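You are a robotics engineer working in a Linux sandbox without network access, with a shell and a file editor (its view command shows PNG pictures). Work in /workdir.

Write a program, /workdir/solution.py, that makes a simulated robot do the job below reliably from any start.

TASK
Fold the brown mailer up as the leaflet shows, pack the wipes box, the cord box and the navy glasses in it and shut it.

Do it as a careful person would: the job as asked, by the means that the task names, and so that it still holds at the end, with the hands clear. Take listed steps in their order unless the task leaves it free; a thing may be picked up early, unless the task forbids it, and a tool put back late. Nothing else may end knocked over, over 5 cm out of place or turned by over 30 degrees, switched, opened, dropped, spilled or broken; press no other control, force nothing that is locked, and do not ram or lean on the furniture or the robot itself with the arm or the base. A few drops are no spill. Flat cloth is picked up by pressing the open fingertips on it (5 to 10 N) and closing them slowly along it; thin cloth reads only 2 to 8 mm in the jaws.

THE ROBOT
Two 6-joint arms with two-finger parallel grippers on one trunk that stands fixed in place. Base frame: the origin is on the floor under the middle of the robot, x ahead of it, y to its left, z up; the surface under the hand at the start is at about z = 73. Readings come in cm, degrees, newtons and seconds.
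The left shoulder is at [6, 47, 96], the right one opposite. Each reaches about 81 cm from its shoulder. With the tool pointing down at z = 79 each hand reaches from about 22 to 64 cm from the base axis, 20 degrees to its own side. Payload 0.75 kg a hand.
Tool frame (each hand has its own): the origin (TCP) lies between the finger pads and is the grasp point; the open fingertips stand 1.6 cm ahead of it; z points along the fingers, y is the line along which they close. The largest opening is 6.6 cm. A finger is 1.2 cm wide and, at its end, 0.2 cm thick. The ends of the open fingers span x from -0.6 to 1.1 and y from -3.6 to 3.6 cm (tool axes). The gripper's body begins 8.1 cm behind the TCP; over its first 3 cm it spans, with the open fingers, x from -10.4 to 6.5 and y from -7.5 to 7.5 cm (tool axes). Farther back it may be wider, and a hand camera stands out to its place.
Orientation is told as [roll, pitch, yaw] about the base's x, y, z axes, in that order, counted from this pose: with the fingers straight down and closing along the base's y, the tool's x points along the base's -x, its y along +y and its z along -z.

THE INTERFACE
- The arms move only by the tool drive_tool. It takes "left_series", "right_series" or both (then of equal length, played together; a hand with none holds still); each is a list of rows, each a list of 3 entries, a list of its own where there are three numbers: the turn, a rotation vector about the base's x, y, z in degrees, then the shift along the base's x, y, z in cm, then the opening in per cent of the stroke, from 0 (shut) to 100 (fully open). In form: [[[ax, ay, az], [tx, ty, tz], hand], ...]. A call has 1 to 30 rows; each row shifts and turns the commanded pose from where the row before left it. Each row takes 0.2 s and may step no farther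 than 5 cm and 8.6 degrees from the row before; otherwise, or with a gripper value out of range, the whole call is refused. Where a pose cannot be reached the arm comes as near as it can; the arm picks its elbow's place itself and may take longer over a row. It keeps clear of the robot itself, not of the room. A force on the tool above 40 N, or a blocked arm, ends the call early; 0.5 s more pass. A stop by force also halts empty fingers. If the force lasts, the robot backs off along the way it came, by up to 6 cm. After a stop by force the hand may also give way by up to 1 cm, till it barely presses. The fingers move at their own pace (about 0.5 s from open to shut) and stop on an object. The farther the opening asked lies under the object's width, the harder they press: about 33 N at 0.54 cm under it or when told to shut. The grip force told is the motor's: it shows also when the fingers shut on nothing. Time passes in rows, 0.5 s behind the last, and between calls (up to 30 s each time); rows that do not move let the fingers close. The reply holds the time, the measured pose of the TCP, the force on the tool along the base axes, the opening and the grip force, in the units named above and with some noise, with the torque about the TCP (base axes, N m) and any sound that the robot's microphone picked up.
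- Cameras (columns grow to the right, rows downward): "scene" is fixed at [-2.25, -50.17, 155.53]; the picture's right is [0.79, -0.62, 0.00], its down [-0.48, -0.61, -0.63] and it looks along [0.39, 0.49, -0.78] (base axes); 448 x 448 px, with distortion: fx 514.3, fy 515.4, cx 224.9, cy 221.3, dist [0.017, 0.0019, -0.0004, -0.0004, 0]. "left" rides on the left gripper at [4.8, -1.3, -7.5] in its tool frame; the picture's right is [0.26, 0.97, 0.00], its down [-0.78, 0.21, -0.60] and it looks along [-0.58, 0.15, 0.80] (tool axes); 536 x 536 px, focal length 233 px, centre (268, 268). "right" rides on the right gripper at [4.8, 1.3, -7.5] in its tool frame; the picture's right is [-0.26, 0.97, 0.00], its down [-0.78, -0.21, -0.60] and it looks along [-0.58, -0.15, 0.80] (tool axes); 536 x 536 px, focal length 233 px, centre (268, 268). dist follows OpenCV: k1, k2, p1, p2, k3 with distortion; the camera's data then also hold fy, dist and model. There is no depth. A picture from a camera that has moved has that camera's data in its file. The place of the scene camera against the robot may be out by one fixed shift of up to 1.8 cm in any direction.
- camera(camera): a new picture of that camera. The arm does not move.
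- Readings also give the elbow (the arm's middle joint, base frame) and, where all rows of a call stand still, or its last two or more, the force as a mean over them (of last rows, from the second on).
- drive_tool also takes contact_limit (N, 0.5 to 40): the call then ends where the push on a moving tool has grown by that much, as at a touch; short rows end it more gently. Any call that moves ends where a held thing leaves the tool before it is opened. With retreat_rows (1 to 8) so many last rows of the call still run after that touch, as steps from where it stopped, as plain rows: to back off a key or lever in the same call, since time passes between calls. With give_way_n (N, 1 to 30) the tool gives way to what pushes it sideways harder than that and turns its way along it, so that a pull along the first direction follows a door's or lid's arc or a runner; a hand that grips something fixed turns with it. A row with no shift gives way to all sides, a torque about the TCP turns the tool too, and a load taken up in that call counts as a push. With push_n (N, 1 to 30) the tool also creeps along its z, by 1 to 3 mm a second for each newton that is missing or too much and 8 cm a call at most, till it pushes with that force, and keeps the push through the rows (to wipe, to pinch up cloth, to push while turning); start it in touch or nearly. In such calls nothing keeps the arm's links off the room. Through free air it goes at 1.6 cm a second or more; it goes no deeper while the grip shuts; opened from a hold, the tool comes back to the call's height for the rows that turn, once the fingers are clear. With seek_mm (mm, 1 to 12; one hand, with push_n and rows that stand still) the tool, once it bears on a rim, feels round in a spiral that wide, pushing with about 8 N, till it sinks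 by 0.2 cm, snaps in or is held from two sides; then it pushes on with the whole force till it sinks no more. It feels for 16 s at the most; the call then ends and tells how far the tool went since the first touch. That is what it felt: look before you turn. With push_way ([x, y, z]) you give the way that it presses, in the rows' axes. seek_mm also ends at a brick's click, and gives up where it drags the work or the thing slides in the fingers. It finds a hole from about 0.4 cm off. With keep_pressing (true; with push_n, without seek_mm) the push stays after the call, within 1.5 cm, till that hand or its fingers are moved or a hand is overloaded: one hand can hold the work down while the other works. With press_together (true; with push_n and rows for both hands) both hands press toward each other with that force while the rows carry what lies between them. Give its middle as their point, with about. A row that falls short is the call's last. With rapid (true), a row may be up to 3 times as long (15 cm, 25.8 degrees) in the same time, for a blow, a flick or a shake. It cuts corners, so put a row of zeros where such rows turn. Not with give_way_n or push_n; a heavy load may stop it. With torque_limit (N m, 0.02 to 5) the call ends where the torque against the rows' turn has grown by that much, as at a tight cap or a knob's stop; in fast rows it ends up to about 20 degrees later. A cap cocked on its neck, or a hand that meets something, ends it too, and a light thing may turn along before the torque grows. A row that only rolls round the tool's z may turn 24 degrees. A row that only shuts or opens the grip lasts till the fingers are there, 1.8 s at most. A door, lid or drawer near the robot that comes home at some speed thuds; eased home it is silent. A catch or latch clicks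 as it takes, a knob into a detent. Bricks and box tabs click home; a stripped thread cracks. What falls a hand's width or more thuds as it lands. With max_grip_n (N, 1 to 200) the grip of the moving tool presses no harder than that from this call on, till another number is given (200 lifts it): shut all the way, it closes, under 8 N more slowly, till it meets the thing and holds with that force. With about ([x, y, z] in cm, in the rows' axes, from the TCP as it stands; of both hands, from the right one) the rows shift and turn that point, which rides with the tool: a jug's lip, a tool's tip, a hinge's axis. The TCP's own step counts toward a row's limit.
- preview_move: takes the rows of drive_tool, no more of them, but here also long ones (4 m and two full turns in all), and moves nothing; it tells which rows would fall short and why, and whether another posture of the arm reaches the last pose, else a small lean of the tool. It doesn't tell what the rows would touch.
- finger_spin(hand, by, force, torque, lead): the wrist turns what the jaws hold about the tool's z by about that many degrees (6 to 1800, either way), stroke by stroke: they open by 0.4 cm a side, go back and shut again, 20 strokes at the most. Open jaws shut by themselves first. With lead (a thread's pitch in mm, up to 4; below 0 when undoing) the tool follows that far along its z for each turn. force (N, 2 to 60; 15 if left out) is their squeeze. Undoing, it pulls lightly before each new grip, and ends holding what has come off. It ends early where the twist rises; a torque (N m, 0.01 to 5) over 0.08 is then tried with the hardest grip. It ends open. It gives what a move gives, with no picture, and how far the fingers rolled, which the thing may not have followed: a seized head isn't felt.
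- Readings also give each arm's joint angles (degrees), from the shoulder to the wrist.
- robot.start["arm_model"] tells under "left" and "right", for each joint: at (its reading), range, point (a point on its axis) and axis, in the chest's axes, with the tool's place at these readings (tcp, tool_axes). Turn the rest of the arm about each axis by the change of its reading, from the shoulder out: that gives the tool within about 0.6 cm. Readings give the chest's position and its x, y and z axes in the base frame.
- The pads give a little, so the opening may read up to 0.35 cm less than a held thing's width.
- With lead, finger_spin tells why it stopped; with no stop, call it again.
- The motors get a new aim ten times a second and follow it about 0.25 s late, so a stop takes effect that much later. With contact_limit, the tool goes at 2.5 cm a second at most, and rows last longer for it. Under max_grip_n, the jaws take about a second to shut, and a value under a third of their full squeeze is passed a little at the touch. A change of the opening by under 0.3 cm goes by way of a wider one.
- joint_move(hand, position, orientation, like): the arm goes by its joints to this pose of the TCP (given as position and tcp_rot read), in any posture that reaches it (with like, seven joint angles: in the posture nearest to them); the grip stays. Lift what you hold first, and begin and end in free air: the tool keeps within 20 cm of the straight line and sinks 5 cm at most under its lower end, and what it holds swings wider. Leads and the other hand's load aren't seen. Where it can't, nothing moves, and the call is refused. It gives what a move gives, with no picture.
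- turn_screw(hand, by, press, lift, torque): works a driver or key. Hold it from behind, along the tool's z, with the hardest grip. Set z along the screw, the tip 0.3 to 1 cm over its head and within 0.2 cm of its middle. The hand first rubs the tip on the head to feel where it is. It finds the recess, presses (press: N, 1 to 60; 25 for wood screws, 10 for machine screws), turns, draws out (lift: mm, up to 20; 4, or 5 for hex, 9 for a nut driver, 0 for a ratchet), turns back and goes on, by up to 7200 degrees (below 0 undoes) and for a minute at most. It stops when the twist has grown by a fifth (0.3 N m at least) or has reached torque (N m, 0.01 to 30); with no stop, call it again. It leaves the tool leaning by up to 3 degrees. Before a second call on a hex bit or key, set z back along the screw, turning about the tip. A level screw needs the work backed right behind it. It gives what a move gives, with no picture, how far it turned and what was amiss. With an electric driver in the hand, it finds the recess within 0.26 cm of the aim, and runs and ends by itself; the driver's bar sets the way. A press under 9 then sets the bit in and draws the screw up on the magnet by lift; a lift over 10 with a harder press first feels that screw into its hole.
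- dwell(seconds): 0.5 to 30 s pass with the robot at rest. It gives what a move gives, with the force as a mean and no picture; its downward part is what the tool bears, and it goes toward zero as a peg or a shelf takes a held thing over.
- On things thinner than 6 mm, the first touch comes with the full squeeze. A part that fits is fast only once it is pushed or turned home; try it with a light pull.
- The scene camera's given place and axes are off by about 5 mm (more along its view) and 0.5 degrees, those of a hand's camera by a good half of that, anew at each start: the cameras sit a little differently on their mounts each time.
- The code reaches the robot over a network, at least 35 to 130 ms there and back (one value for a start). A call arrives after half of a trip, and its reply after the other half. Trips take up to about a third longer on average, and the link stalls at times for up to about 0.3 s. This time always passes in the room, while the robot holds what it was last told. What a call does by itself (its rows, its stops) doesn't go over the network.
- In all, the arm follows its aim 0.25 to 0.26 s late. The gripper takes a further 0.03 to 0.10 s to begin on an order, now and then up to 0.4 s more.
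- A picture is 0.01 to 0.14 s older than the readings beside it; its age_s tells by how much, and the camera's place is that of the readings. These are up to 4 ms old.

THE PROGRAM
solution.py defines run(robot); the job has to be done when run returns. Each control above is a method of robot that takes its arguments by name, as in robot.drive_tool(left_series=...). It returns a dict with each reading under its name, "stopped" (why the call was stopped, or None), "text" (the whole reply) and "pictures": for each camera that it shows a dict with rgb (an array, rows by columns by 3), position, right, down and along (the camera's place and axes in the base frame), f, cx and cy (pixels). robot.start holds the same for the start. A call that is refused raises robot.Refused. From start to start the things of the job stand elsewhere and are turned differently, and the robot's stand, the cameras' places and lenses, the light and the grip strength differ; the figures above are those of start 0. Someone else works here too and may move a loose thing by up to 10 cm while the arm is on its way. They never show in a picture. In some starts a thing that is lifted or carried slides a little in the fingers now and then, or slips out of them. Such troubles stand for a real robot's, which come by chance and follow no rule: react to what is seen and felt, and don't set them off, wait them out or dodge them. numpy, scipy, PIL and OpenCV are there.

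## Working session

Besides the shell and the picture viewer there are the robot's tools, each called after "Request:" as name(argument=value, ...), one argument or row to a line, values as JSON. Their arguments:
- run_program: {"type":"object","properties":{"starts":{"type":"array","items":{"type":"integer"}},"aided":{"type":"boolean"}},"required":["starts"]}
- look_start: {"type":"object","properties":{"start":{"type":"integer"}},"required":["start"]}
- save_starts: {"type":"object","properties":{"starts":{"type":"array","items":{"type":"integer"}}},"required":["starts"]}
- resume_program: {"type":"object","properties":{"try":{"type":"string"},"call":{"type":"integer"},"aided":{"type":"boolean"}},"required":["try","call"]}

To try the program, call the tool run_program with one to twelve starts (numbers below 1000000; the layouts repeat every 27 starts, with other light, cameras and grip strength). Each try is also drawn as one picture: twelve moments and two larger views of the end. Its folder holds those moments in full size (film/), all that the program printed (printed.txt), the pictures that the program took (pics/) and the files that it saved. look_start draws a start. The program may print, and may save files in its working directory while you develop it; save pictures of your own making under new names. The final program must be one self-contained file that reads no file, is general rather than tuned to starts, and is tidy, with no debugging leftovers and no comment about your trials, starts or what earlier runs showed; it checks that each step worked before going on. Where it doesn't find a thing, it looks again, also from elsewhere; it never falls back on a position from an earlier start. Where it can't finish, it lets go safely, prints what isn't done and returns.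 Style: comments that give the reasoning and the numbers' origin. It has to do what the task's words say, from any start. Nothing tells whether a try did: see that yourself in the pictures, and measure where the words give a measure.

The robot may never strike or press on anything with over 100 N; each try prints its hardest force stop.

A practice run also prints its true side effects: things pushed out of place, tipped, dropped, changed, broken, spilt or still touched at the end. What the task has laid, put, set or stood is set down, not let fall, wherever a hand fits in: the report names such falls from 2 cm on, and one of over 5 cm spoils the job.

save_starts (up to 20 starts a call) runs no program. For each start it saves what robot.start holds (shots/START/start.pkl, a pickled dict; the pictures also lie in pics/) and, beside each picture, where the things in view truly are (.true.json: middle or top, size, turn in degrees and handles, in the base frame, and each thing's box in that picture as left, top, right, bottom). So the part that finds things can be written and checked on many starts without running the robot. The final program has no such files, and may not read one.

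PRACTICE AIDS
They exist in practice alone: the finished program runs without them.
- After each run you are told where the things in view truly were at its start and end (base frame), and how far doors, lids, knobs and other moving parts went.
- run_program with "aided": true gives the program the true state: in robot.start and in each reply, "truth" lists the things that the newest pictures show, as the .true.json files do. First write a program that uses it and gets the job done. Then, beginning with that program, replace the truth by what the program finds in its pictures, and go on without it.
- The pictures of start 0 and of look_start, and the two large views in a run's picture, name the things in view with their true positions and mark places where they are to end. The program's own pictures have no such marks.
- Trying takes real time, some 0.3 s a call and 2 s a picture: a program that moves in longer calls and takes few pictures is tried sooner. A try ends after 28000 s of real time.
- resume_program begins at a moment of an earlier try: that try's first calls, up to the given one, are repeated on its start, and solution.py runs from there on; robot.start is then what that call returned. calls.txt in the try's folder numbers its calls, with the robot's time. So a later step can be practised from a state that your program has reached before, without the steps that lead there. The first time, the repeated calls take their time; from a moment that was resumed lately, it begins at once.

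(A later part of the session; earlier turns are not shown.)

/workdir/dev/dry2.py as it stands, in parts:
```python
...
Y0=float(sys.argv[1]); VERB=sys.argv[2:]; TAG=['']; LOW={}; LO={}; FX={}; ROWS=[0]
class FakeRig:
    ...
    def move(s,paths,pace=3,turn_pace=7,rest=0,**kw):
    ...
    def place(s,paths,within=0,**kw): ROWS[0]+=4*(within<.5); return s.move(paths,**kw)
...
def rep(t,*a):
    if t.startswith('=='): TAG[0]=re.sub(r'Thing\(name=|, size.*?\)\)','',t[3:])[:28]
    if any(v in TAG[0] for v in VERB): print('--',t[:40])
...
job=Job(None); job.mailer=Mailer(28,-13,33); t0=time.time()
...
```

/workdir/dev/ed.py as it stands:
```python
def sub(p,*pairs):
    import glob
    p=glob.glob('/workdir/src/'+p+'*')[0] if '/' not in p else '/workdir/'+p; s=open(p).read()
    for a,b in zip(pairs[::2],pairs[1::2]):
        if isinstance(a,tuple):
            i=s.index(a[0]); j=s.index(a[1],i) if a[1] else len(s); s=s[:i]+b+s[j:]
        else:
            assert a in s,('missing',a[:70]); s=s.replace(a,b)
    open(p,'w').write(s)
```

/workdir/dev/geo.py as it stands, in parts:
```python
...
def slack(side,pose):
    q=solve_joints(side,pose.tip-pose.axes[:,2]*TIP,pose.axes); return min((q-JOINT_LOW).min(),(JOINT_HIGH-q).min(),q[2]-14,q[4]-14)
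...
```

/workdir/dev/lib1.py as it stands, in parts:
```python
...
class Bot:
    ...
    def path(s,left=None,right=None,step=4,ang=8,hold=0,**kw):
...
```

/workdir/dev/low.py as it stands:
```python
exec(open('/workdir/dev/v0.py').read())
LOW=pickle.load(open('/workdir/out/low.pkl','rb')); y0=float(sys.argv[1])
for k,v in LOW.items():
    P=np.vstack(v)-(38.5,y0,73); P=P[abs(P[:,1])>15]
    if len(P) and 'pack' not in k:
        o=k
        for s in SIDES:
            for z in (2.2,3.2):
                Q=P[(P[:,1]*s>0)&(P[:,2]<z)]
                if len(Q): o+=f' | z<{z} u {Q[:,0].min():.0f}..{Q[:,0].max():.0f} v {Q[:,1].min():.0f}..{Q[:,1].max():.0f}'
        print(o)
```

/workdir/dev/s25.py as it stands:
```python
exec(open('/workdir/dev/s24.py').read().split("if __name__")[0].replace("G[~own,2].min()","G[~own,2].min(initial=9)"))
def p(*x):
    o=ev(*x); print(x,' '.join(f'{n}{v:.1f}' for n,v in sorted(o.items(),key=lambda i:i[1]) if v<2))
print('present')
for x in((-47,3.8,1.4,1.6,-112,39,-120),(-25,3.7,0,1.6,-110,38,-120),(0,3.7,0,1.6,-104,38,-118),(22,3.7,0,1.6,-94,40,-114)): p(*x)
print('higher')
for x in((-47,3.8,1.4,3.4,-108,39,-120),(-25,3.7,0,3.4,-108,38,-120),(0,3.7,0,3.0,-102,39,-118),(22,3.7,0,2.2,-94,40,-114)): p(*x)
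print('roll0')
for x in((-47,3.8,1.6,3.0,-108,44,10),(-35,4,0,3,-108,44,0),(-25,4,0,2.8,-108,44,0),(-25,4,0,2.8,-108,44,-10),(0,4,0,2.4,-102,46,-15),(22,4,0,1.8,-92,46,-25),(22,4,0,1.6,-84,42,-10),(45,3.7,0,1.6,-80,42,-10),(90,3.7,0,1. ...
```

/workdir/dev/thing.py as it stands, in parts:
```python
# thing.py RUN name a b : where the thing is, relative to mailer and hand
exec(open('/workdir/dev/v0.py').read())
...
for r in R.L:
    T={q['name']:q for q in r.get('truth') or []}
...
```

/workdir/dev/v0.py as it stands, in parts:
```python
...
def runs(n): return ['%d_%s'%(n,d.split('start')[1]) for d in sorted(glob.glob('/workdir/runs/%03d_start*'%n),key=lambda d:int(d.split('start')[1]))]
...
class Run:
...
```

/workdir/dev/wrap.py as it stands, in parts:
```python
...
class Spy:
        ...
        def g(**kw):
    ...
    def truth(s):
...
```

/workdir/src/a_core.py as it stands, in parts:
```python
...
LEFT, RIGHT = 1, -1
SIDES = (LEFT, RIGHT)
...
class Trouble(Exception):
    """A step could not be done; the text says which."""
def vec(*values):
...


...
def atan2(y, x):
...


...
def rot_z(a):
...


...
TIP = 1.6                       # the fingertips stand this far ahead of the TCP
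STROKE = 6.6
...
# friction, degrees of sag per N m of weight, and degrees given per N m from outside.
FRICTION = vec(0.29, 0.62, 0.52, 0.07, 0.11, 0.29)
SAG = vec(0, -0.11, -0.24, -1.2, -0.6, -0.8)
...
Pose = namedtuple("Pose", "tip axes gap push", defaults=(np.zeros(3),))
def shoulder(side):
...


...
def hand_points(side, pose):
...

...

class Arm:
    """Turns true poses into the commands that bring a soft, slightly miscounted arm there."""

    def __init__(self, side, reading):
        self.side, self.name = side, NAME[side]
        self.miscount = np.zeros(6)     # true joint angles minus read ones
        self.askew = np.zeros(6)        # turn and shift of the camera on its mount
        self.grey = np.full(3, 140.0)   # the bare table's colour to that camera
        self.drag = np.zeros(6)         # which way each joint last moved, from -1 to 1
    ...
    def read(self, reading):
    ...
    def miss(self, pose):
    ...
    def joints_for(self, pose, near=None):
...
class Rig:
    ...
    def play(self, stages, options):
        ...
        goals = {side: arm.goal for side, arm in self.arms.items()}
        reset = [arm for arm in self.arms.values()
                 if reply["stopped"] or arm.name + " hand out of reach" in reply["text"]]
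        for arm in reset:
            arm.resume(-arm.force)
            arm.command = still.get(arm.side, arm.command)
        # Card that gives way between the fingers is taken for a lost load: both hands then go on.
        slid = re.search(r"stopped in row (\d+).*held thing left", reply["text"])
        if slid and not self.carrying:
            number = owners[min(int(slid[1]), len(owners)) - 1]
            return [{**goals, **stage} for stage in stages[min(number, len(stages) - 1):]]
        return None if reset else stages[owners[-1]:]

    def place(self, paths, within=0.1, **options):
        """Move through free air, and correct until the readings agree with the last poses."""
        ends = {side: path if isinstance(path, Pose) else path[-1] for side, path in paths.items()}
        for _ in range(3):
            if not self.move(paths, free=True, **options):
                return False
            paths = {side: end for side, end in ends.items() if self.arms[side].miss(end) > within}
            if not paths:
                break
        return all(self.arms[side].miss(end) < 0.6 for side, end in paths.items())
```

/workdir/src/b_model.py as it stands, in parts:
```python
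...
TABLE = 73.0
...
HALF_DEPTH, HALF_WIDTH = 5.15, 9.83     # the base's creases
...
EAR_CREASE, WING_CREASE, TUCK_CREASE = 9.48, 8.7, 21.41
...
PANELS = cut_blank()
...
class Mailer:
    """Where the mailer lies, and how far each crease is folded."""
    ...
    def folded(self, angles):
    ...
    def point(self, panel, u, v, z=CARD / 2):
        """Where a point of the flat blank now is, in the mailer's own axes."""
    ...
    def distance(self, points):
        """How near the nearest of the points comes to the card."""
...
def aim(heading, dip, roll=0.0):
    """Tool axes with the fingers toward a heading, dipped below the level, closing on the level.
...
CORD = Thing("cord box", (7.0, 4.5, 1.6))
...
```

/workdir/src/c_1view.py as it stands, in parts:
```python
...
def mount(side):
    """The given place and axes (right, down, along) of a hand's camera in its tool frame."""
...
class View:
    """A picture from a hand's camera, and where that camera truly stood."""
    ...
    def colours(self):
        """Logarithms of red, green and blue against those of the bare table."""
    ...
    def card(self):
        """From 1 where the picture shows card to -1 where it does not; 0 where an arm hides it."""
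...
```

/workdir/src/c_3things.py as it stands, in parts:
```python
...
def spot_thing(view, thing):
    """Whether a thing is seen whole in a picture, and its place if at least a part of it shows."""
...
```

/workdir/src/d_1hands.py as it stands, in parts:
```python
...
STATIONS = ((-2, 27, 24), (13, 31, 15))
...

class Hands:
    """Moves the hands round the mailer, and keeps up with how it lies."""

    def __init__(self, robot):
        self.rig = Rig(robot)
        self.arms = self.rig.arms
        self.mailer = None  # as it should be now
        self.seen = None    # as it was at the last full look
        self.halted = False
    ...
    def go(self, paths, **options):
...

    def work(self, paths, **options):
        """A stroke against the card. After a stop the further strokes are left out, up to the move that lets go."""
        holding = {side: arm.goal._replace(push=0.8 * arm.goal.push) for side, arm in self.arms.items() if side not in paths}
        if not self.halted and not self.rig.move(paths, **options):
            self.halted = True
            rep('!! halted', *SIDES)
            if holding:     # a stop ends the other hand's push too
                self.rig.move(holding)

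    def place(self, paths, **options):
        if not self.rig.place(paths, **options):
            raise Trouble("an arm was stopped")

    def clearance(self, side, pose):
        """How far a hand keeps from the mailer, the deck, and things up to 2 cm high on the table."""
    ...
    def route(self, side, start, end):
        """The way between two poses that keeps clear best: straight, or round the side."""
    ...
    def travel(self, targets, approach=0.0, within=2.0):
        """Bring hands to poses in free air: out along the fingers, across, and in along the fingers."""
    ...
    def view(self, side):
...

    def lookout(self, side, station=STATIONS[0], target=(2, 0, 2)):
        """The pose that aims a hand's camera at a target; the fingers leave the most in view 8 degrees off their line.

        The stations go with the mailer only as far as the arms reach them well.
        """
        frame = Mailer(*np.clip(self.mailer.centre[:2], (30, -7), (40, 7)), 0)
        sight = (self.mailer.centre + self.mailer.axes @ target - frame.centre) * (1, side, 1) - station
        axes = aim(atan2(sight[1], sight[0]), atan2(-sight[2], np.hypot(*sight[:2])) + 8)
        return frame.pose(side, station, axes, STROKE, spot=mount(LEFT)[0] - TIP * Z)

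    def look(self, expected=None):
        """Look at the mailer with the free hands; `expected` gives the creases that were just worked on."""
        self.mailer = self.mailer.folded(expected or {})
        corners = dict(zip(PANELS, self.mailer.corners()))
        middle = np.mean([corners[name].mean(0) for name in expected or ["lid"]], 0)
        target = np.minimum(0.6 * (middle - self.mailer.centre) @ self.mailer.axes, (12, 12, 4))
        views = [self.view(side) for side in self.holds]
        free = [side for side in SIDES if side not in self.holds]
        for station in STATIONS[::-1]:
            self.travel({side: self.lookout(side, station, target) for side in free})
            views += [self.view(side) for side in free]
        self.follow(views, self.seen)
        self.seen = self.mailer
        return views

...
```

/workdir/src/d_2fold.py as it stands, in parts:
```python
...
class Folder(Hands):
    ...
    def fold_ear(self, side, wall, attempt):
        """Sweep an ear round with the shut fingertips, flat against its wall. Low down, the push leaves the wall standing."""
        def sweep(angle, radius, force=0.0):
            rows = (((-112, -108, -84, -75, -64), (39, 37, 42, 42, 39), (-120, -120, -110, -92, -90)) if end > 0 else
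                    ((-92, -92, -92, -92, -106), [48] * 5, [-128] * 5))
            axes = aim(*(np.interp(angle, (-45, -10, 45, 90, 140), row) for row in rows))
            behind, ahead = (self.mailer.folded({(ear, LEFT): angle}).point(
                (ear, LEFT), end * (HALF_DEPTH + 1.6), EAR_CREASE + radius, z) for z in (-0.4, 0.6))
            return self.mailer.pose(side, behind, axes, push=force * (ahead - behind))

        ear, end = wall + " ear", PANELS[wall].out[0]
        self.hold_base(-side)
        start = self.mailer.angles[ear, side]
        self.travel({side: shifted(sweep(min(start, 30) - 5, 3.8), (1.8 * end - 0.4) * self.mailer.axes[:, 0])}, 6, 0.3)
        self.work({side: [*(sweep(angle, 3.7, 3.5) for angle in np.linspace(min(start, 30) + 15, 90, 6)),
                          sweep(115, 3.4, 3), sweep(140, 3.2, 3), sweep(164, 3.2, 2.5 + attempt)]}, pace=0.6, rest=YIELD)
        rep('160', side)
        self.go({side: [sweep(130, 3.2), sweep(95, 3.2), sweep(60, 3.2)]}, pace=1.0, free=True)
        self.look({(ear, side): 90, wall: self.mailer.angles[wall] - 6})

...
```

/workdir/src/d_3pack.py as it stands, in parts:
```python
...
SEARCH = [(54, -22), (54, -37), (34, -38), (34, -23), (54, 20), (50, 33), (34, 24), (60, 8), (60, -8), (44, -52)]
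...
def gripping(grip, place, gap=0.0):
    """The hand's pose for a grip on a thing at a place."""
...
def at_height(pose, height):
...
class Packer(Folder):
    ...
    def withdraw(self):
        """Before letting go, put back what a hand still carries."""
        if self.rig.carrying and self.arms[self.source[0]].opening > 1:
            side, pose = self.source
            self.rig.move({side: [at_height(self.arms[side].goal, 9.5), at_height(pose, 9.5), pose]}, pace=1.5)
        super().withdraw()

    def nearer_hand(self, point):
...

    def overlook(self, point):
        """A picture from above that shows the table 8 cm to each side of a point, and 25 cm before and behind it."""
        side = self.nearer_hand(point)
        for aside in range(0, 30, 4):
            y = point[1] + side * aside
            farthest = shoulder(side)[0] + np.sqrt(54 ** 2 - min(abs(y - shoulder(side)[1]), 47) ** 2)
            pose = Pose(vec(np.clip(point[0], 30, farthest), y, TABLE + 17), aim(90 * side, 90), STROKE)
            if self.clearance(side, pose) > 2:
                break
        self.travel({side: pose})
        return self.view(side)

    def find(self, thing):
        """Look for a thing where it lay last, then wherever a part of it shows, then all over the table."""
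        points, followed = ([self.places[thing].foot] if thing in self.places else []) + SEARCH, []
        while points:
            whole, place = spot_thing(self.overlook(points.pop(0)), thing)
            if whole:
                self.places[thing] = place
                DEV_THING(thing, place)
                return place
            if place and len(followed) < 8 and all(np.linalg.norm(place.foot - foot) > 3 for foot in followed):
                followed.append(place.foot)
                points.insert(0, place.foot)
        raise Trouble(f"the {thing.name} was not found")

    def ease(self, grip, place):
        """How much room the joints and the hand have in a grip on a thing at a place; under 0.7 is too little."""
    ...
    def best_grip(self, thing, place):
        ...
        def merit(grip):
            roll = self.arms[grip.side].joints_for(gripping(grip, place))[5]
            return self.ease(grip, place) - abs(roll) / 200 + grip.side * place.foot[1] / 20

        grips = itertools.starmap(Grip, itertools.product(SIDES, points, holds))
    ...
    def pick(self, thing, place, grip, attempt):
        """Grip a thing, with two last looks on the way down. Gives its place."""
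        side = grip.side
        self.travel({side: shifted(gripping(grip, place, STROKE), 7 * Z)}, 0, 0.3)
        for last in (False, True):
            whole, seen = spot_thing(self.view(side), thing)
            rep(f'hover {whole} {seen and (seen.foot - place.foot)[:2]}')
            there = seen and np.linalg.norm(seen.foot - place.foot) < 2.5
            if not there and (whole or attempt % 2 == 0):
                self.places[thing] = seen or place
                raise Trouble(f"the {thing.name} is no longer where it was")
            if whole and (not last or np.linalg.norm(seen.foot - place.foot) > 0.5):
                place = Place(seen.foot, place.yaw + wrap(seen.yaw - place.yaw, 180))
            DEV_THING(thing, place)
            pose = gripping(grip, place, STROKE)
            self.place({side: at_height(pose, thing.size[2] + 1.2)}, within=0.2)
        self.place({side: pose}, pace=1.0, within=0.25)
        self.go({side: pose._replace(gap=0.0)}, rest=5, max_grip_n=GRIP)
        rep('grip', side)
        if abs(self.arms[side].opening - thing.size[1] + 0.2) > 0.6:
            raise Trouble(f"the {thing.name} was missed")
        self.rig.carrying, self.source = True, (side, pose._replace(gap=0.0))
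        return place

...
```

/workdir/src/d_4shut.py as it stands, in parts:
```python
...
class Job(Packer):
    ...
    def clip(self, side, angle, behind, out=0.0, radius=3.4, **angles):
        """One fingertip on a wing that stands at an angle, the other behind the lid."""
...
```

```bash
cd /workdir && cat > dev/s26.py <<'E'
exec(open('/workdir/dev/s25.py').read().split("print('present')")[0])
A=(-45,-10,25,90,140)
for rows in (((-108,-106,-90,-75,-64),(45,46,47,43,39),(5,-20,-35,-85,-90),(3,2.6,1.7,1.6,1.6)),):
    for a,r,du in ((-47,3.8,2),(-25,3.7,0),(-10,3.7,0),(5,3.7,0),(25,3.7,0),(25,3.8,2),(45,3.7,0),(65,3.7,0),(90,3.7,0),(115,3.4,0),(140,3.2,0)):
        h,d,ro,z=(round(float(np.interp(a,A,x)),1) for x in rows); p(a,r,du,z,h,d,ro)
E
python3 dev/s26.py
```

```text
(-47, 3.8, 2, 3.0, -108.0, 45.0, 5.0) gr1.1 wL1.5 fx1.5
(-25, 3.7, 0, 2.8, -106.9, 45.6, -9.3) ear-0.9 gr1.1 wL1.4
(-10, 3.7, 0, 2.6, -106.0, 46.0, -20.0) ear-0.0 gr0.6 wL1.6
(5, 3.7, 0, 2.2, -99.1, 46.4, -26.4) gr0.1 ear0.8 wL1.3
(25, 3.7, 0, 1.7, -90.0, 47.0, -35.0) wL1.0 gr1.5 ear1.8
(25, 3.8, 2, 1.7, -90.0, 47.0, -35.0) gr-0.2 wL1.5
(45, 3.7, 0, 1.7, -85.4, 45.8, -50.4) gr0.6 wL1.3 oL2.0 tab2.0
(65, 3.7, 0, 1.6, -80.8, 44.5, -65.8) gr1.5 oL1.8 tab1.8 wL1.9
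(90, 3.7, 0, 1.6, -75.0, 43.0, -85.0) oL1.9 tab1.9
(115, 3.4, 0, 1.6, -69.5, 41.0, -87.5) sl1.8
(140, 3.2, 0, 1.6, -64.0, 39.0, -90.0) f1.1 feL1.5 sl1.5 iL1.8 tab1.8 tL1.8 b1.8 l1.9 oL1.9
```

```bash
cd /workdir && python3 - <<'E'
exec(open('dev/ed.py').read())
sub('d_2',
('''            rows = (((-112, -108''','''        ear, end = wall + " ear"'''),
'''            heading, dip, roll, height = (np.interp(angle, (-45, -10, 25, 90, 140), row) for row in rows)
            behind, ahead = (self.mailer.folded({(ear, LEFT): angle}).point(
                (ear, LEFT), end * (HALF_DEPTH + height), EAR_CREASE + radius, z) for z in (-0.4, 0.6))
            return self.mailer.pose(side, behind, aim(heading, dip, roll), push=force * (ahead - behind))

        if wall == "back":      # the hand has to pass under the lid's wing
            rows = (-108, -106, -90, -75, -64), (45, 46, 47, 43, 39), (5, -20, -35, -85, -90), (3, 2.6, 1.7, 1.6, 1.6)
        else:
            rows = (-92, -92, -92, -92, -106), [48] * 5, [-128] * 5, [1.6] * 5
''',"(1.8 * end - 0.4) * self.mailer.axes[:, 0])","2.1 * end * self.mailer.axes[:, 0])")
sub('a_core',"FRICTION = vec(0.29, 0.62, 0.52, 0.07, 0.11, 0.29)","FRICTION = vec(0.29, 0.62, 0.43, 0.04, 0.08, 0.24)",
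'''        if slid and not self.carrying:
            number''','''        if slid and self.carrying:
            self.carrying = False
        elif slid:
            number''',
"miss(end) < 0.6 for","miss(end) < 1.2 for")
sub('d_1',
('''    def work(self''','''    def place(self'''),
'''    def work(self, paths, **options):
        """A stroke against the card. After a stop close to its end, the further strokes are left out, up to the
        move that lets go."""
        holding = {side: arm.goal._replace(push=0.8 * arm.goal.push) for side, arm in self.arms.items() if side not in paths}
        if not self.halted and not self.rig.move(paths, **options):
            self.halted = True
            rep('!! halted', *SIDES)
            if holding:     # a stop ends the other hand's push too
                self.rig.move(holding)
            if any(self.arms[side].miss(end_of(path)) > 3 for side, path in paths.items()):
                raise Trouble("an arm was stopped")

''',
('''    def lookout(self''','''    def look(self'''),
'''    def lookout(self, side, station=STATIONS[0], target=(2, 0, 2)):
        """The pose for a picture of the mailer. The stations go with it only as far as the arms reach them well."""
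        origin = vec(*np.clip(self.mailer.centre[:2], (30, -7), (40, 7)), TABLE)
        return watching(side, origin + vec(1, side, 1) * station, self.mailer.centre + self.mailer.axes @ target)

''',
'''class Hands:''','''def watching(side, eye, target):
    """The pose that aims a hand's camera at a target; the fingers leave the most in view 8 degrees off their line."""
    sight = target - eye
    axes = aim(atan2(sight[1], sight[0]), atan2(-sight[2], np.hypot(*sight[:2])) + 8)
    return Pose(eye - axes @ (mount(side)[0] - TIP * Z), axes, STROKE)


class Hands:''')
sub('a_core','''class Arm:''','''def end_of(path):
    return path if isinstance(path, Pose) else path[-1]


class Arm:''',"ends = {side: path if isinstance(path, Pose) else path[-1] for","ends = {side: end_of(path) for")
sub('d_3',
('''    def overlook(self''','''    def find(self'''),
'''    def overlook(self, point):
        """A picture of the table round a point: from above, or aslant where the hand cannot get over it."""
        side = self.nearer_hand(point)
        for aside in range(0, 30, 4):
            y = point[1] + side * aside
            farthest = shoulder(side)[0] + np.sqrt(54 ** 2 - min(abs(y - shoulder(side)[1]), 47) ** 2)
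            pose = Pose(vec(np.clip(point[0], 30, farthest), y, TABLE + 17), aim(90 * side, 90), STROKE)
            if aside or point[0] > farthest + 8:
                pose = watching(side, vec(np.clip(point[0] - 8, 24, farthest - 3), y + 5 * side, TABLE + 25), vec(*point[:2], TABLE))
            if self.clearance(side, pose) > 2 and self.arms[side].slack(pose) > 0:
                break
        self.travel({side: pose})
        return self.view(side)

''',
('''            self.rig.move({side: [at_height(self.arms[side].goal, 9.5), at_height(pose''','''        super().withdraw()'''),
'''            way = self.route(side, at_height(self.arms[side].goal, 9.5), at_height(pose, 9.5))
            self.rig.move({side: [*way, pose]}, pace=1.5)
''')
E
cat > dev/s27.py <<'E'
exec(open('/workdir/dev/dry2.py').read().split('if "retry"')[0])
job.mailer=Mailer(38.5,Y0,0,{**{n:90 for n in PANELS},'base':0,'lid':-19,'tuck':0,('wing',1):0,('wing',-1):0})
for p in SEARCH+[(65,10.6),(66,0),(62,20),(50,-13),(50,14),(26,-20),(25,-30),(38,-16),(66,28),(60,-30),(48,0),(24,0)]:
    k=job.nearer_hand(p); TAG[0]=str(p); job.overlook(p); g=job.arms[k].goal; eye=g.tip+g.axes@(mount(k)[0]-TIP*Z)
    print(p,k,eye.round(),'dip',round(90-np.degrees(np.arccos(-g.axes[2,2]))),'slack',round(job.arms[k].slack(g)),'clear',round(job.clearance(k,g),1),'sight',round(job.mailer.distance(np.linspace(eye,vec(*p,74),30)),1),'fx',FX[TAG[0]][0])
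E
python3 dev/s27.py 1; python3 dev/dry2.py 0 fold_ear | tail -22 && python3 dev/low.py 0 | grep ear
```

```text
(54, -22) -1 [ 55. -17.  99.] dip 90 slack 29 clear 8.2 sight 9.7 fx 49.0
(54, -37) -1 [ 55. -32.  99.] dip 90 slack 40 clear 15.0 sight 19.9 fx 49.1
(34, -38) -1 [ 35. -33.  99.] dip 90 slack 46 clear 10.8 sight 24.5 fx 49.1
(34, -23) -1 [ 35. -18.  99.] dip 90 slack 44 clear 10.8 sight 11.3 fx 29.1
(54, 20) 1 [54. 15. 99.] dip 90 slack 29 clear 6.1 sight 8.1 fx 47.9
(50, 33) 1 [51. 28. 99.] dip 90 slack 46 clear 15.0 sight 13.9 fx 47.9
(34, 24) 1 [35. 19. 99.] dip 90 slack 46 clear 10.8 sight 10.5 fx 45.1
(60, 8) 1 [47. 21. 98.] dip 62 slack 32 clear 4.3 sight 6.4 fx 47.2
(60, -8) -1 [ 44. -17.  98.] dip 62 slack 30 clear 3.5 sight 4.6 fx 44.5
(44, -52) -1 [ 45. -47.  99.] dip 90 slack 51 clear 15.0 sight 34.3 fx 44.5
(65, 10.6) 1 [43. 16. 98.] dip 56 slack 27 clear 2.5 sight 4.5 fx 47.2
(66, 0) -1 [30. -5. 98.] dip 42 slack 37 clear 8.3 sight 0.2 fx 39.1
(62, 20) 1 [50. 25. 98.] dip 70 slack 40 clear 9.4 sight 10.3 fx 49.9
(50, -13) -1 [49. -8. 99.] dip 90 slack 29 clear 3.8 sight 2.3 fx 43.1
(50, 14) 1 [50.  9. 99.] dip 90 slack 29 clear 3.2 sight 1.9 fx 49.9
(26, -20) -1 [ 31. -15.  99.] dip 90 slack 37 clear 8.4 sight 9.8 fx 43.1
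(25, -30) -1 [ 31. -25.  99.] dip 90 slack 46 clear 8.4 sight 17.3 fx 25.1
(38, -16) -1 [ 39. -11.  99.] dip 90 slack 41 clear 6.1 sight 5.9 fx 33.1
(66, 28) 1 [54. 33. 98.] dip 70 slack 39 clear 15.8 sight 18.0 fx 53.7
(60, -30) -1 [ 59. -25.  99.] dip 90 slack 29 clear 14.9 sight 17.0 fx 52.4
(48, 0) -1 [30. -5. 98.] dip 61 slack 39 clear 8.0 sight 0.1 fx 52.4
(24, 0) -1 [31.  5. 99.] dip 90 slack 22 clear 8.4 sight 7.3 fx 29.8
-- == fold_ear(-1, 'back') 0
-- held
-- 160
-- == fold_ear(-1, 'front') 0
    [-3.7 -6.6 1.7] fin-1/front=-0.6 fin-1/front ear=-0.5
-- 160
-- == fold_ear(1, 'back') 0
-- held
-- 160
-- == fold_ear(1, 'front') 0
-- 160
slack lift_lid(1,) 0 -1 lw [15.  8.  6.]
fx raise_back(1,) 0 56.9 [59. 17. 78.]; tip_blank(1,) 0 56.7 [62. 11. 84.]; crease_back(1,) 0 59.4 [64. 18. 82.]; press_back(1,) 0 55.0 [62. 32. 87.]; fold_ear(-1, 'back') 0 54.6 [ 59. -17.  81.]; fold_ear(1, 'back') 0 55.0 [59. 18. 81.]; pack('wipes box',) 0 58.2 [ 62. -29.  81.]; pack('cord box',) 0 64.3 [68. 29. 80.];
sim s 953.8000000000001 cpu 21.483762502670288
fold_ear(-1, 'back') 0 | z<2.2 u -5..4 v -21..-15 | z<3.2 u -6..7 v -28..-15
fold_ear(-1, 'front') 0 | z<2.2 u -6..-3 v -15..-15 | z<3.2 u -10..-1 v -18..-15
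fold_ear(1, 'back') 0 | z<2.2 u -5..1 v 16..20 | z<3.2 u -6..7 v 15..24
fold_ear(1, 'front') 0 | z<2.2 u -6..-4 v 15..15 | z<3.2 u -10..-2 v 15..18
```

```bash
cd /workdir && python3 - <<'E'
exec(open('dev/ed.py').read())
sub('d_3','''            if self.clearance(side, pose) > 2 and self.arms[side].slack(pose) > 0:
''','''            sight = np.linspace(pose.tip, vec(*point[:2], TABLE), 12)[:-4]
            if min(self.clearance(side, pose), self.mailer.distance(sight), self.arms[side].slack(pose)) > 2.5:
''',
'''            roll = self.arms[grip.side].joints_for(gripping(grip, place))[5]
            return self.ease(grip, place) - abs(roll) / 200 + grip.side * place.foot[1] / 20
''','''            pose = gripping(grip, place, STROKE)
            # The leaflet stands behind the work, from x = 59 on, and leans back by half its height.
            ahead = ((hand_points(grip.side, pose) - TABLE * Z) @ vec(1, 0, -0.5)).max() - 57
            return (self.ease(grip, place) - abs(self.arms[grip.side].joints_for(pose)[5]) / 200
                    + grip.side * place.foot[1] / 20 - max(ahead, 0) / 3)
''')
E
cat > dev/t23.py <<'E'
exec(open('/workdir/dev/v0.py').read())
old=View.likeness
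def new(self,thing):
    red, green, blue = np.moveaxis(self.colours(), -1, 0)
    return np.clip(np.min((red - green - 0.12 - np.maximum(green-blue,0), 0.3 - abs(green - blue)), 0) / 0.12, 0, 1) * self.clear
for run in runs(75)[int(sys.argv[1])::2]:
    R=Run(run); txt=open(R.d+'/rep.txt').read(); f0,f1=R.frame; o=[]
    for n in sorted({int(x) for x in re.findall(r'  (\d+) cord box at',txt)}|{n for n in R.cams if 22<n<38}):
        v=R.view(n); q=v.truth.get('cord box'); c=q and rot_z(f1[2]-f0[2])@(vec(*q['centre'][:2],73)-vec(*f0[:2],73))+vec(*f1[:2],73); s=[]
        for f in(old,new):
            View.likeness=f; w,p=spot_thing(v,CORD); s.append('-' if not p else 'pW'[int(w)]+(f'{np.linalg.norm(p.foot-c):.1f}' if q else '?'))
        if s!=['-','-']: o.append('/'.join(s))
    print(run,*o)
E
(python3 dev/t23.py 0 > out/o0 & python3 dev/t23.py 1 > out/o1; wait); cat out/o0 out/o1; python3 dev/s27.py 1 | grep "(66, 0\|(50, \|(48"
```

```text
75_27 W0.2/W0.1 p77.2/p77.3 p73.9/p73.3 W0.3/W0.3 W0.1/W0.4 W0.1/W0.1 W0.1/W0.1 W0.2/W0.2 W0.2/W0.2 p0.7/W0.6 p0.9/W1.0 W0.2/W0.2 p0.6/W0.8 p0.7/W1.2
75_30 W0.2/W0.2 W0.1/W0.2 W0.2/W0.2 W0.3/W0.3 W0.2/W0.2 W0.1/W0.1
75_33 p1.0/p1.0 p67.1/p67.2 -/p75.8 -/p76.3 W0.1/W0.1
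75_37 p80.4/p80.7 p77.5/p77.1 W0.2/W0.2 W0.2/W0.2 W0.2/W0.2 W0.2/W0.2 W0.2/W0.2
75_28 p73.6/p70.6 p70.6/p82.7 p83.2/p80.9 W0.3/W0.3 W0.1/W0.1 W0.1/W0.1 W0.1/W0.1 W0.2/W0.2
75_31 -/p83.5 -/p79.3 W0.2/W0.2 W0.2/W0.3 W0.3/W0.5 W0.3/W0.5
75_34 W0.0/W0.0 p78.6/p78.7 -/p75.2 W0.2/W0.3 p0.3/p0.3 W0.2/W0.2 W0.2/W0.2 W0.2/W0.2 W0.1/W0.1
75_38
(50, 33) 1 [51. 28. 99.] dip 90 slack 46 clear 15.0 sight 13.9 fx 47.9
(66, 0) -1 [ 44. -17.  98.] dip 50 slack 14 clear 2.8 sight 5.0 fx 44.1
(50, -13) -1 [ 42. -22.  98.] dip 72 slack 39 clear 4.7 sight 3.7 fx 44.1
(50, 14) 1 [50.  9. 99.] dip 90 slack 29 clear 3.2 sight 1.9 fx 49.9
(48, 0) -1 [ 40. -33.  98.] dip 44 slack 37 clear 12.2 sight -0.1 fx 52.4
```

```bash
cd /workdir
./mk e52
```

```text
(no output)
```

Request:
run_program(
  starts=[30,34,37,38,29,32,35,36,39,41],
  aided=true,
)

```text
start 30: the program ran to its end; ended at 1199 s after 583 calls; force stops 0; side effects: none; picture: runs/076_start30/film.png
truly, at the start (base frame, cm): brown mailer middle [27.5, -12.6, 73.1], turned -57.0 degrees; wipes box middle [51.7, -40.2, 73.8], turned -166.0 degrees; brown mailer inside top [27.8, -12.4, 73.3], turned -57.0 degrees; cord box middle [39.5, 16.8, 73.8], turned 77.0 degrees; navy glasses middle [34.6, -40.8, 74.3], turned -25.0 degrees; brown mailer left back ear middle [28.0, 1.7, 73.1], turned to 0.0 degrees (shut 90.0, open 0.0); brown mailer left outer wall middle [20.4, -1.7, 73.1], turned to -0.0 degrees (shut 90.0, open 0.0); brown mailer back wall middle [34.5, -8.1, 73.1], turned to -0.0 degrees (shut 90.0, open 0.0); brown mailer left lid wing middle [35.3, 5.5, 73.1], turned to 0.0 degrees (shut 90.0, open 0.0); brown mailer left wall top middle [18.5, 1.2, 73.1], turned to -0.0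 degrees (shut 90.0, open 0.0); brown mailer lid middle [41.3, -3.7, 73.1], turned to -0.0 degrees (shut 90.0, open 0.0); brown mailer left inner wall middle [16.7, 4.1, 73.1], turned to -0.0 degrees (shut 90.0, open 0.0); brown mailer front wall middle [20.5, -17.1, 73.1], turned to 0.0 degrees (shut 90.0, open 0.0); brown mailer tuck flap middle [47.8, 0.5, 73.1], turned to -0.0 degrees (shut 90.0, open 0.0); brown mailer right back ear middle [40.7, -18.1, 73.1], turned to 0.0 degrees (shut 90.0, open 0.0); brown mailer right lid wing middle [47.3, -13.0, 73.1], turned to 0.0 degrees (shut 90.0, open 0.0)
truly, at the end (base frame, cm): brown mailer right wall top middle [38.6, -12.6, 79.4], turned to 94.1 degrees (shut 90.0, open 0.0); brown mailer left wall top middle [37.6, 6.4, 79.4], turned to 94.6 degrees (shut 90.0, open 0.0); brown mailer right outer wall middle [38.6, -12.9, 76.3], turned to 89.6 degrees (shut 90.0, open 0.0); brown mailer left outer wall middle [37.6, 6.8, 76.3], turned to 89.6 degrees (shut 90.0, open 0.0); brown mailer right lid wing middle [38.6, -11.2, 77.0], turned to 103.0 degrees (shut 90.0, open 0.0); brown mailer left lid wing middle [37.8, 5.4, 76.9], turned to 94.9 degrees (shut 90.0, open 0.0); brown mailer right inner wall middle [38.5, -12.2, 76.3], turned to 85.2 degrees (shut 90.0, open 0.0); brown mailer left inner wall middle [37.7, 6.0, 76.3], turned to 84.7 degrees (shut 90.0, open 0.0); brown mailer lid middle [38.1, -3.1, 79.2], turned to 91.4 degrees (shut 90.0, open 0.0); brown mailer front wall middle [32.9, -3.3, 76.3], turned to 89.1 degrees (shut 90.0, open 0.0); brown mailer tuck flap middle [33.2, -3.3, 76.2], turned to 88.2 degrees (shut 90.0, open 0.0); brown mailer back wall middle [43.2, -2.8, 76.3], turned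 to 91.2 degrees (shut 90.0, open 0.0); leaflet middle [71.3, -14.2, 86.3], turned -91.0 degrees; sun stick middle [21.3, -56.5, 74.2], turned -94.0 degrees; blue tray middle [44.5, -60.0, 74.7], turned -90.0 degrees; orange sunglasses middle [29.6, -59.9, 73.9], turned -87.0 degrees
truly, parts that move: brown mailer left back ear turns from 90 (shut) to 0 (open) degrees: 0 at the start, -76 to 157.8 on the way, 89.5 at the end; brown mailer left outer wall turns from 90 (shut) to 0 (open) degrees: -0 at the start, -0.5 to 90.4 on the way, 89.6 at the end; brown mailer back wall turns from 90 (shut) to 0 (open) degrees: -0 at the start, -0 to 162 on the way, 91.2 at the end; brown mailer left lid wing turns from 90 (shut) to 0 (open) degrees: 0 at the start, 0 to 172 on the way, 94.9 at the end; brown mailer left wall top turns from 90 (shut) to 0 (open) degrees: -0 at the start, -1.2 to 99 on the way, 94.6 at the end; brown mailer lid turns from 90 (shut) to 0 (open) degrees: -0 at the start, -46.5 to 91.5 on the way, 91.4 at the end; brown mailer left inner wall turns from 90 (shut) to 0 (open) degrees: -0 at the start, -0 to 109.5 on the way, 84.7 at the end; brown mailer front wall turns from 90 (shut) to 0 (open) degrees: 0 at the start, 0 to 160.5 on the way, 89.1 at the end
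END 1199s real 1928s; pack('cord box',) 1

start 34: the program ran to its end; ended at 1164 s after 562 calls; force stops 0; side effects: none; picture: runs/076_start34/film.png
truly, at the start (base frame, cm): brown mailer middle [36.9, 0.6, 73.1], turned -86.0 degrees; wipes box middle [55.8, -18.5, 73.8], turned 157.0 degrees; brown mailer inside top [37.3, 0.6, 73.3], turned -86.0 degrees; cord box middle [47.9, 25.5, 73.8], turned 55.0 degrees; navy glasses middle [28.9, -30.7, 74.3], turned 6.0 degrees; brown mailer right inner wall middle [38.1, -19.3, 73.1], turned to -0.0 degrees (shut 90.0, open 0.0); brown mailer right wall top middle [37.9, -15.9, 73.1], turned to -0.0 degrees (shut 90.0, open 0.0); brown mailer right outer wall middle [37.7, -12.4, 73.1], turned to -0.0 degrees (shut 90.0, open 0.0); brown mailer right front ear middle [29.4, -11.7, 73.1], turned to -0.0 degrees (shut 90.0, open 0.0); brown mailer right back ear middle [45.7, -10.6, 73.1], turned to 0.0 degrees (shut 90.0, open 0.0); brown mailer left outer wall middle [36.0, 13.6, 73.1], turned to -0.0 degrees (shut 90.0, open 0.0); brown mailer left wall top middle [35.8, 17.0, 73.1], turned to -0.0 degrees (shut 90.0, open 0.0); brown mailer left front ear middle [28.0, 11.8, 73.1], turned to -0.0 degrees (shut 90.0, open 0.0); navy glasses right temple middle [28.2, -29.9, 73.8], turned to 87.6 degrees (shut 88.0, open 0.0); navy glasses left temple middle [29.2, -29.8, 73.2], turned to 85.0 degrees (shut 85.0, open 0.0); brown mailer left inner wall middle [35.6, 20.4, 73.1], turned to -0.0 degrees (shut 90.0, open 0.0)
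truly, at the end (base frame, cm): brown mailer right wall top middle [40.0, -7.8, 79.4], turned to 93.4 degrees (shut 90.0, open 0.0); brown mailer left wall top middle [39.8, 11.3, 79.4], turned to 94.9 degrees (shut 90.0, open 0.0); brown mailer right outer wall middle [40.0, -8.1, 76.3], turned to 89.6 degrees (shut 90.0, open 0.0); brown mailer left outer wall middle [39.8, 11.6, 76.3], turned to 89.6 degrees (shut 90.0, open 0.0); brown mailer right lid wing middle [40.2, -6.4, 77.0], turned to 103.0 degrees (shut 90.0, open 0.0); brown mailer left lid wing middle [40.0, 10.1, 76.9], turned to 97.7 degrees (shut 90.0, open 0.0); brown mailer right inner wall middle [40.0, -7.4, 76.3], turned to 85.9 degrees (shut 90.0, open 0.0); brown mailer right front ear middle [36.9, -7.8, 76.3], turned to 89.4 degrees (shut 90.0, open 0.0); brown mailer left inner wall middle [39.8, 10.9, 76.3], turned to 84.4 degrees (shut 90.0, open 0.0); brown mailer left front ear middle [36.7, 11.2, 76.3], turned to 89.4 degrees (shut 90.0, open 0.0); brown mailer lid middle [40.0, 1.7, 79.2], turned to 91.4 degrees (shut 90.0, open 0.0); brown mailer back wall middle [45.0, 1.8, 76.3], turned to 91.2 degrees (shut 90.0, open 0.0); brown mailer tuck flap middle [35.0, 1.7, 76.2], turned to 88.1 degrees (shut 90.0, open 0.0); brown mailer front wall middle [34.5, 1.7, 76.3], turned to 85.2 degrees (shut 90.0, open 0.0); leaflet middle [74.7, 8.4, 86.3], turned -88.0 degrees; sun stick middle [26.3, -46.5, 74.2], turned -94.0 degrees
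truly, parts that move: brown mailer right inner wall turns from 90 (shut) to 0 (open) degrees: -0 at the start, -0.3 to 109.8 on the way, 85.9 at the end; brown mailer right wall top turns from 90 (shut) to 0 (open) degrees: -0 at the start, -1 to 98.8 on the way, 93.4 at the end; brown mailer right outer wall turns from 90 (shut) to 0 (open) degrees: -0 at the start, -0.1 to 90.3 on the way, 89.6 at the end; brown mailer right front ear turns from 90 (shut) to 0 (open) degrees: -0 at the start, -73.6 to 172 on the way, 89.4 at the end; brown mailer right back ear turns from 90 (shut) to 0 (open) degrees: 0 at the start, -76 to 163.5 on the way, 89.5 at the end; brown mailer left outer wall turns from 90 (shut) to 0 (open) degrees: -0 at the start, -0.1 to 90 on the way, 89.6 at the end; brown mailer left wall top turns from 90 (shut) to 0 (open) degrees: -0 at the start, -0.2 to 98.8 on the way, 94.9 at the end; brown mailer left front ear turns from 90 (shut) to 0 (open) degrees: -0 at the start, -73.6 to 172 on the way, 89.4 at the end
END 1164s real 1861s;

start 37: the program ran to its end; ended at 1272 s after 607 calls; force stops 0; side effects: none; picture: runs/076_start37/film.png
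truly, at the start (base frame, cm): brown mailer middle [36.7, 7.7, 73.1], turned -77.0 degrees; wipes box middle [51.0, -13.2, 73.8], turned -22.0 degrees; brown mailer inside top [37.1, 7.8, 73.3], turned -77.0 degrees; cord box middle [57.3, 25.1, 73.8], turned -134.0 degrees; navy glasses middle [36.4, -24.9, 74.3], turned -1.0 degrees; brown mailer right inner wall middle [41.2, -11.7, 73.1], turned to -0.0 degrees (shut 90.0, open 0.0); brown mailer right front ear middle [31.4, -5.6, 73.1], turned to -0.0 degrees (shut 90.0, open 0.0); navy glasses right temple middle [35.9, -24.0, 73.8], turned to 87.6 degrees (shut 88.0, open 0.0); brown mailer right wall top middle [40.4, -8.4, 73.1], turned to -0.0 degrees (shut 90.0, open 0.0); navy glasses left temple middle [36.9, -24.1, 73.2], turned to 85.0 degrees (shut 85.0, open 0.0); brown mailer right outer wall middle [39.6, -5.0, 73.1], turned to -0.0 degrees (shut 90.0, open 0.0); brown mailer left back ear middle [42.0, 21.0, 73.1], turned to 0.0 degrees (shut 90.0, open 0.0); brown mailer left wall top middle [33.0, 23.8, 73.1], turned to -0.0 degrees (shut 90.0, open 0.0); brown mailer left outer wall middle [33.8, 20.4, 73.1], turned to -0.0 degrees (shut 90.0, open 0.0); brown mailer left inner wall middle [32.2, 27.1, 73.1], turned to -0.0 degrees (shut 90.0, open 0.0); brown mailer left lid wing middle [50.2, 22.1, 73.1], turned to 0.0 degrees (shut 90.0, open 0.0)
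truly, at the end (base frame, cm): brown mailer right wall top middle [40.9, -5.1, 79.4], turned to 92.4 degrees (shut 90.0, open 0.0); brown mailer left wall top middle [39.1, 13.9, 79.4], turned to 94.2 degrees (shut 90.0, open 0.0); brown mailer right outer wall middle [41.0, -5.4, 76.3], turned to 89.6 degrees (shut 90.0, open 0.0); brown mailer right front ear middle [37.8, -5.4, 76.3], turned to 89.4 degrees (shut 90.0, open 0.0); brown mailer right lid wing middle [41.0, -3.7, 77.0], turned to 103.0 degrees (shut 90.0, open 0.0); brown mailer left outer wall middle [39.1, 14.2, 76.3], turned to 89.6 degrees (shut 90.0, open 0.0); brown mailer right inner wall middle [40.9, -4.7, 76.4], turned to 86.9 degrees (shut 90.0, open 0.0); brown mailer left lid wing middle [39.4, 12.9, 76.9], turned to 95.5 degrees (shut 90.0, open 0.0); brown mailer left inner wall middle [39.2, 13.5, 76.3], turned to 85.1 degrees (shut 90.0, open 0.0); brown mailer left front ear middle [36.0, 13.6, 76.3], turned to 89.5 degrees (shut 90.0, open 0.0); brown mailer lid middle [40.1, 4.4, 79.2], turned to 91.4 degrees (shut 90.0, open 0.0); brown mailer tuck flap middle [35.2, 3.9, 76.2], turned to 88.0 degrees (shut 90.0, open 0.0); brown mailer front wall middle [34.6, 3.9, 76.3], turned to 84.8 degrees (shut 90.0, open 0.0); brown mailer back wall middle [45.1, 4.9, 76.3], turned to 91.2 degrees (shut 90.0, open 0.0); leaflet middle [74.9, -1.3, 86.3], turned -97.0 degrees; sun stick middle [26.3, -46.5, 74.2], turned -94.0 degrees
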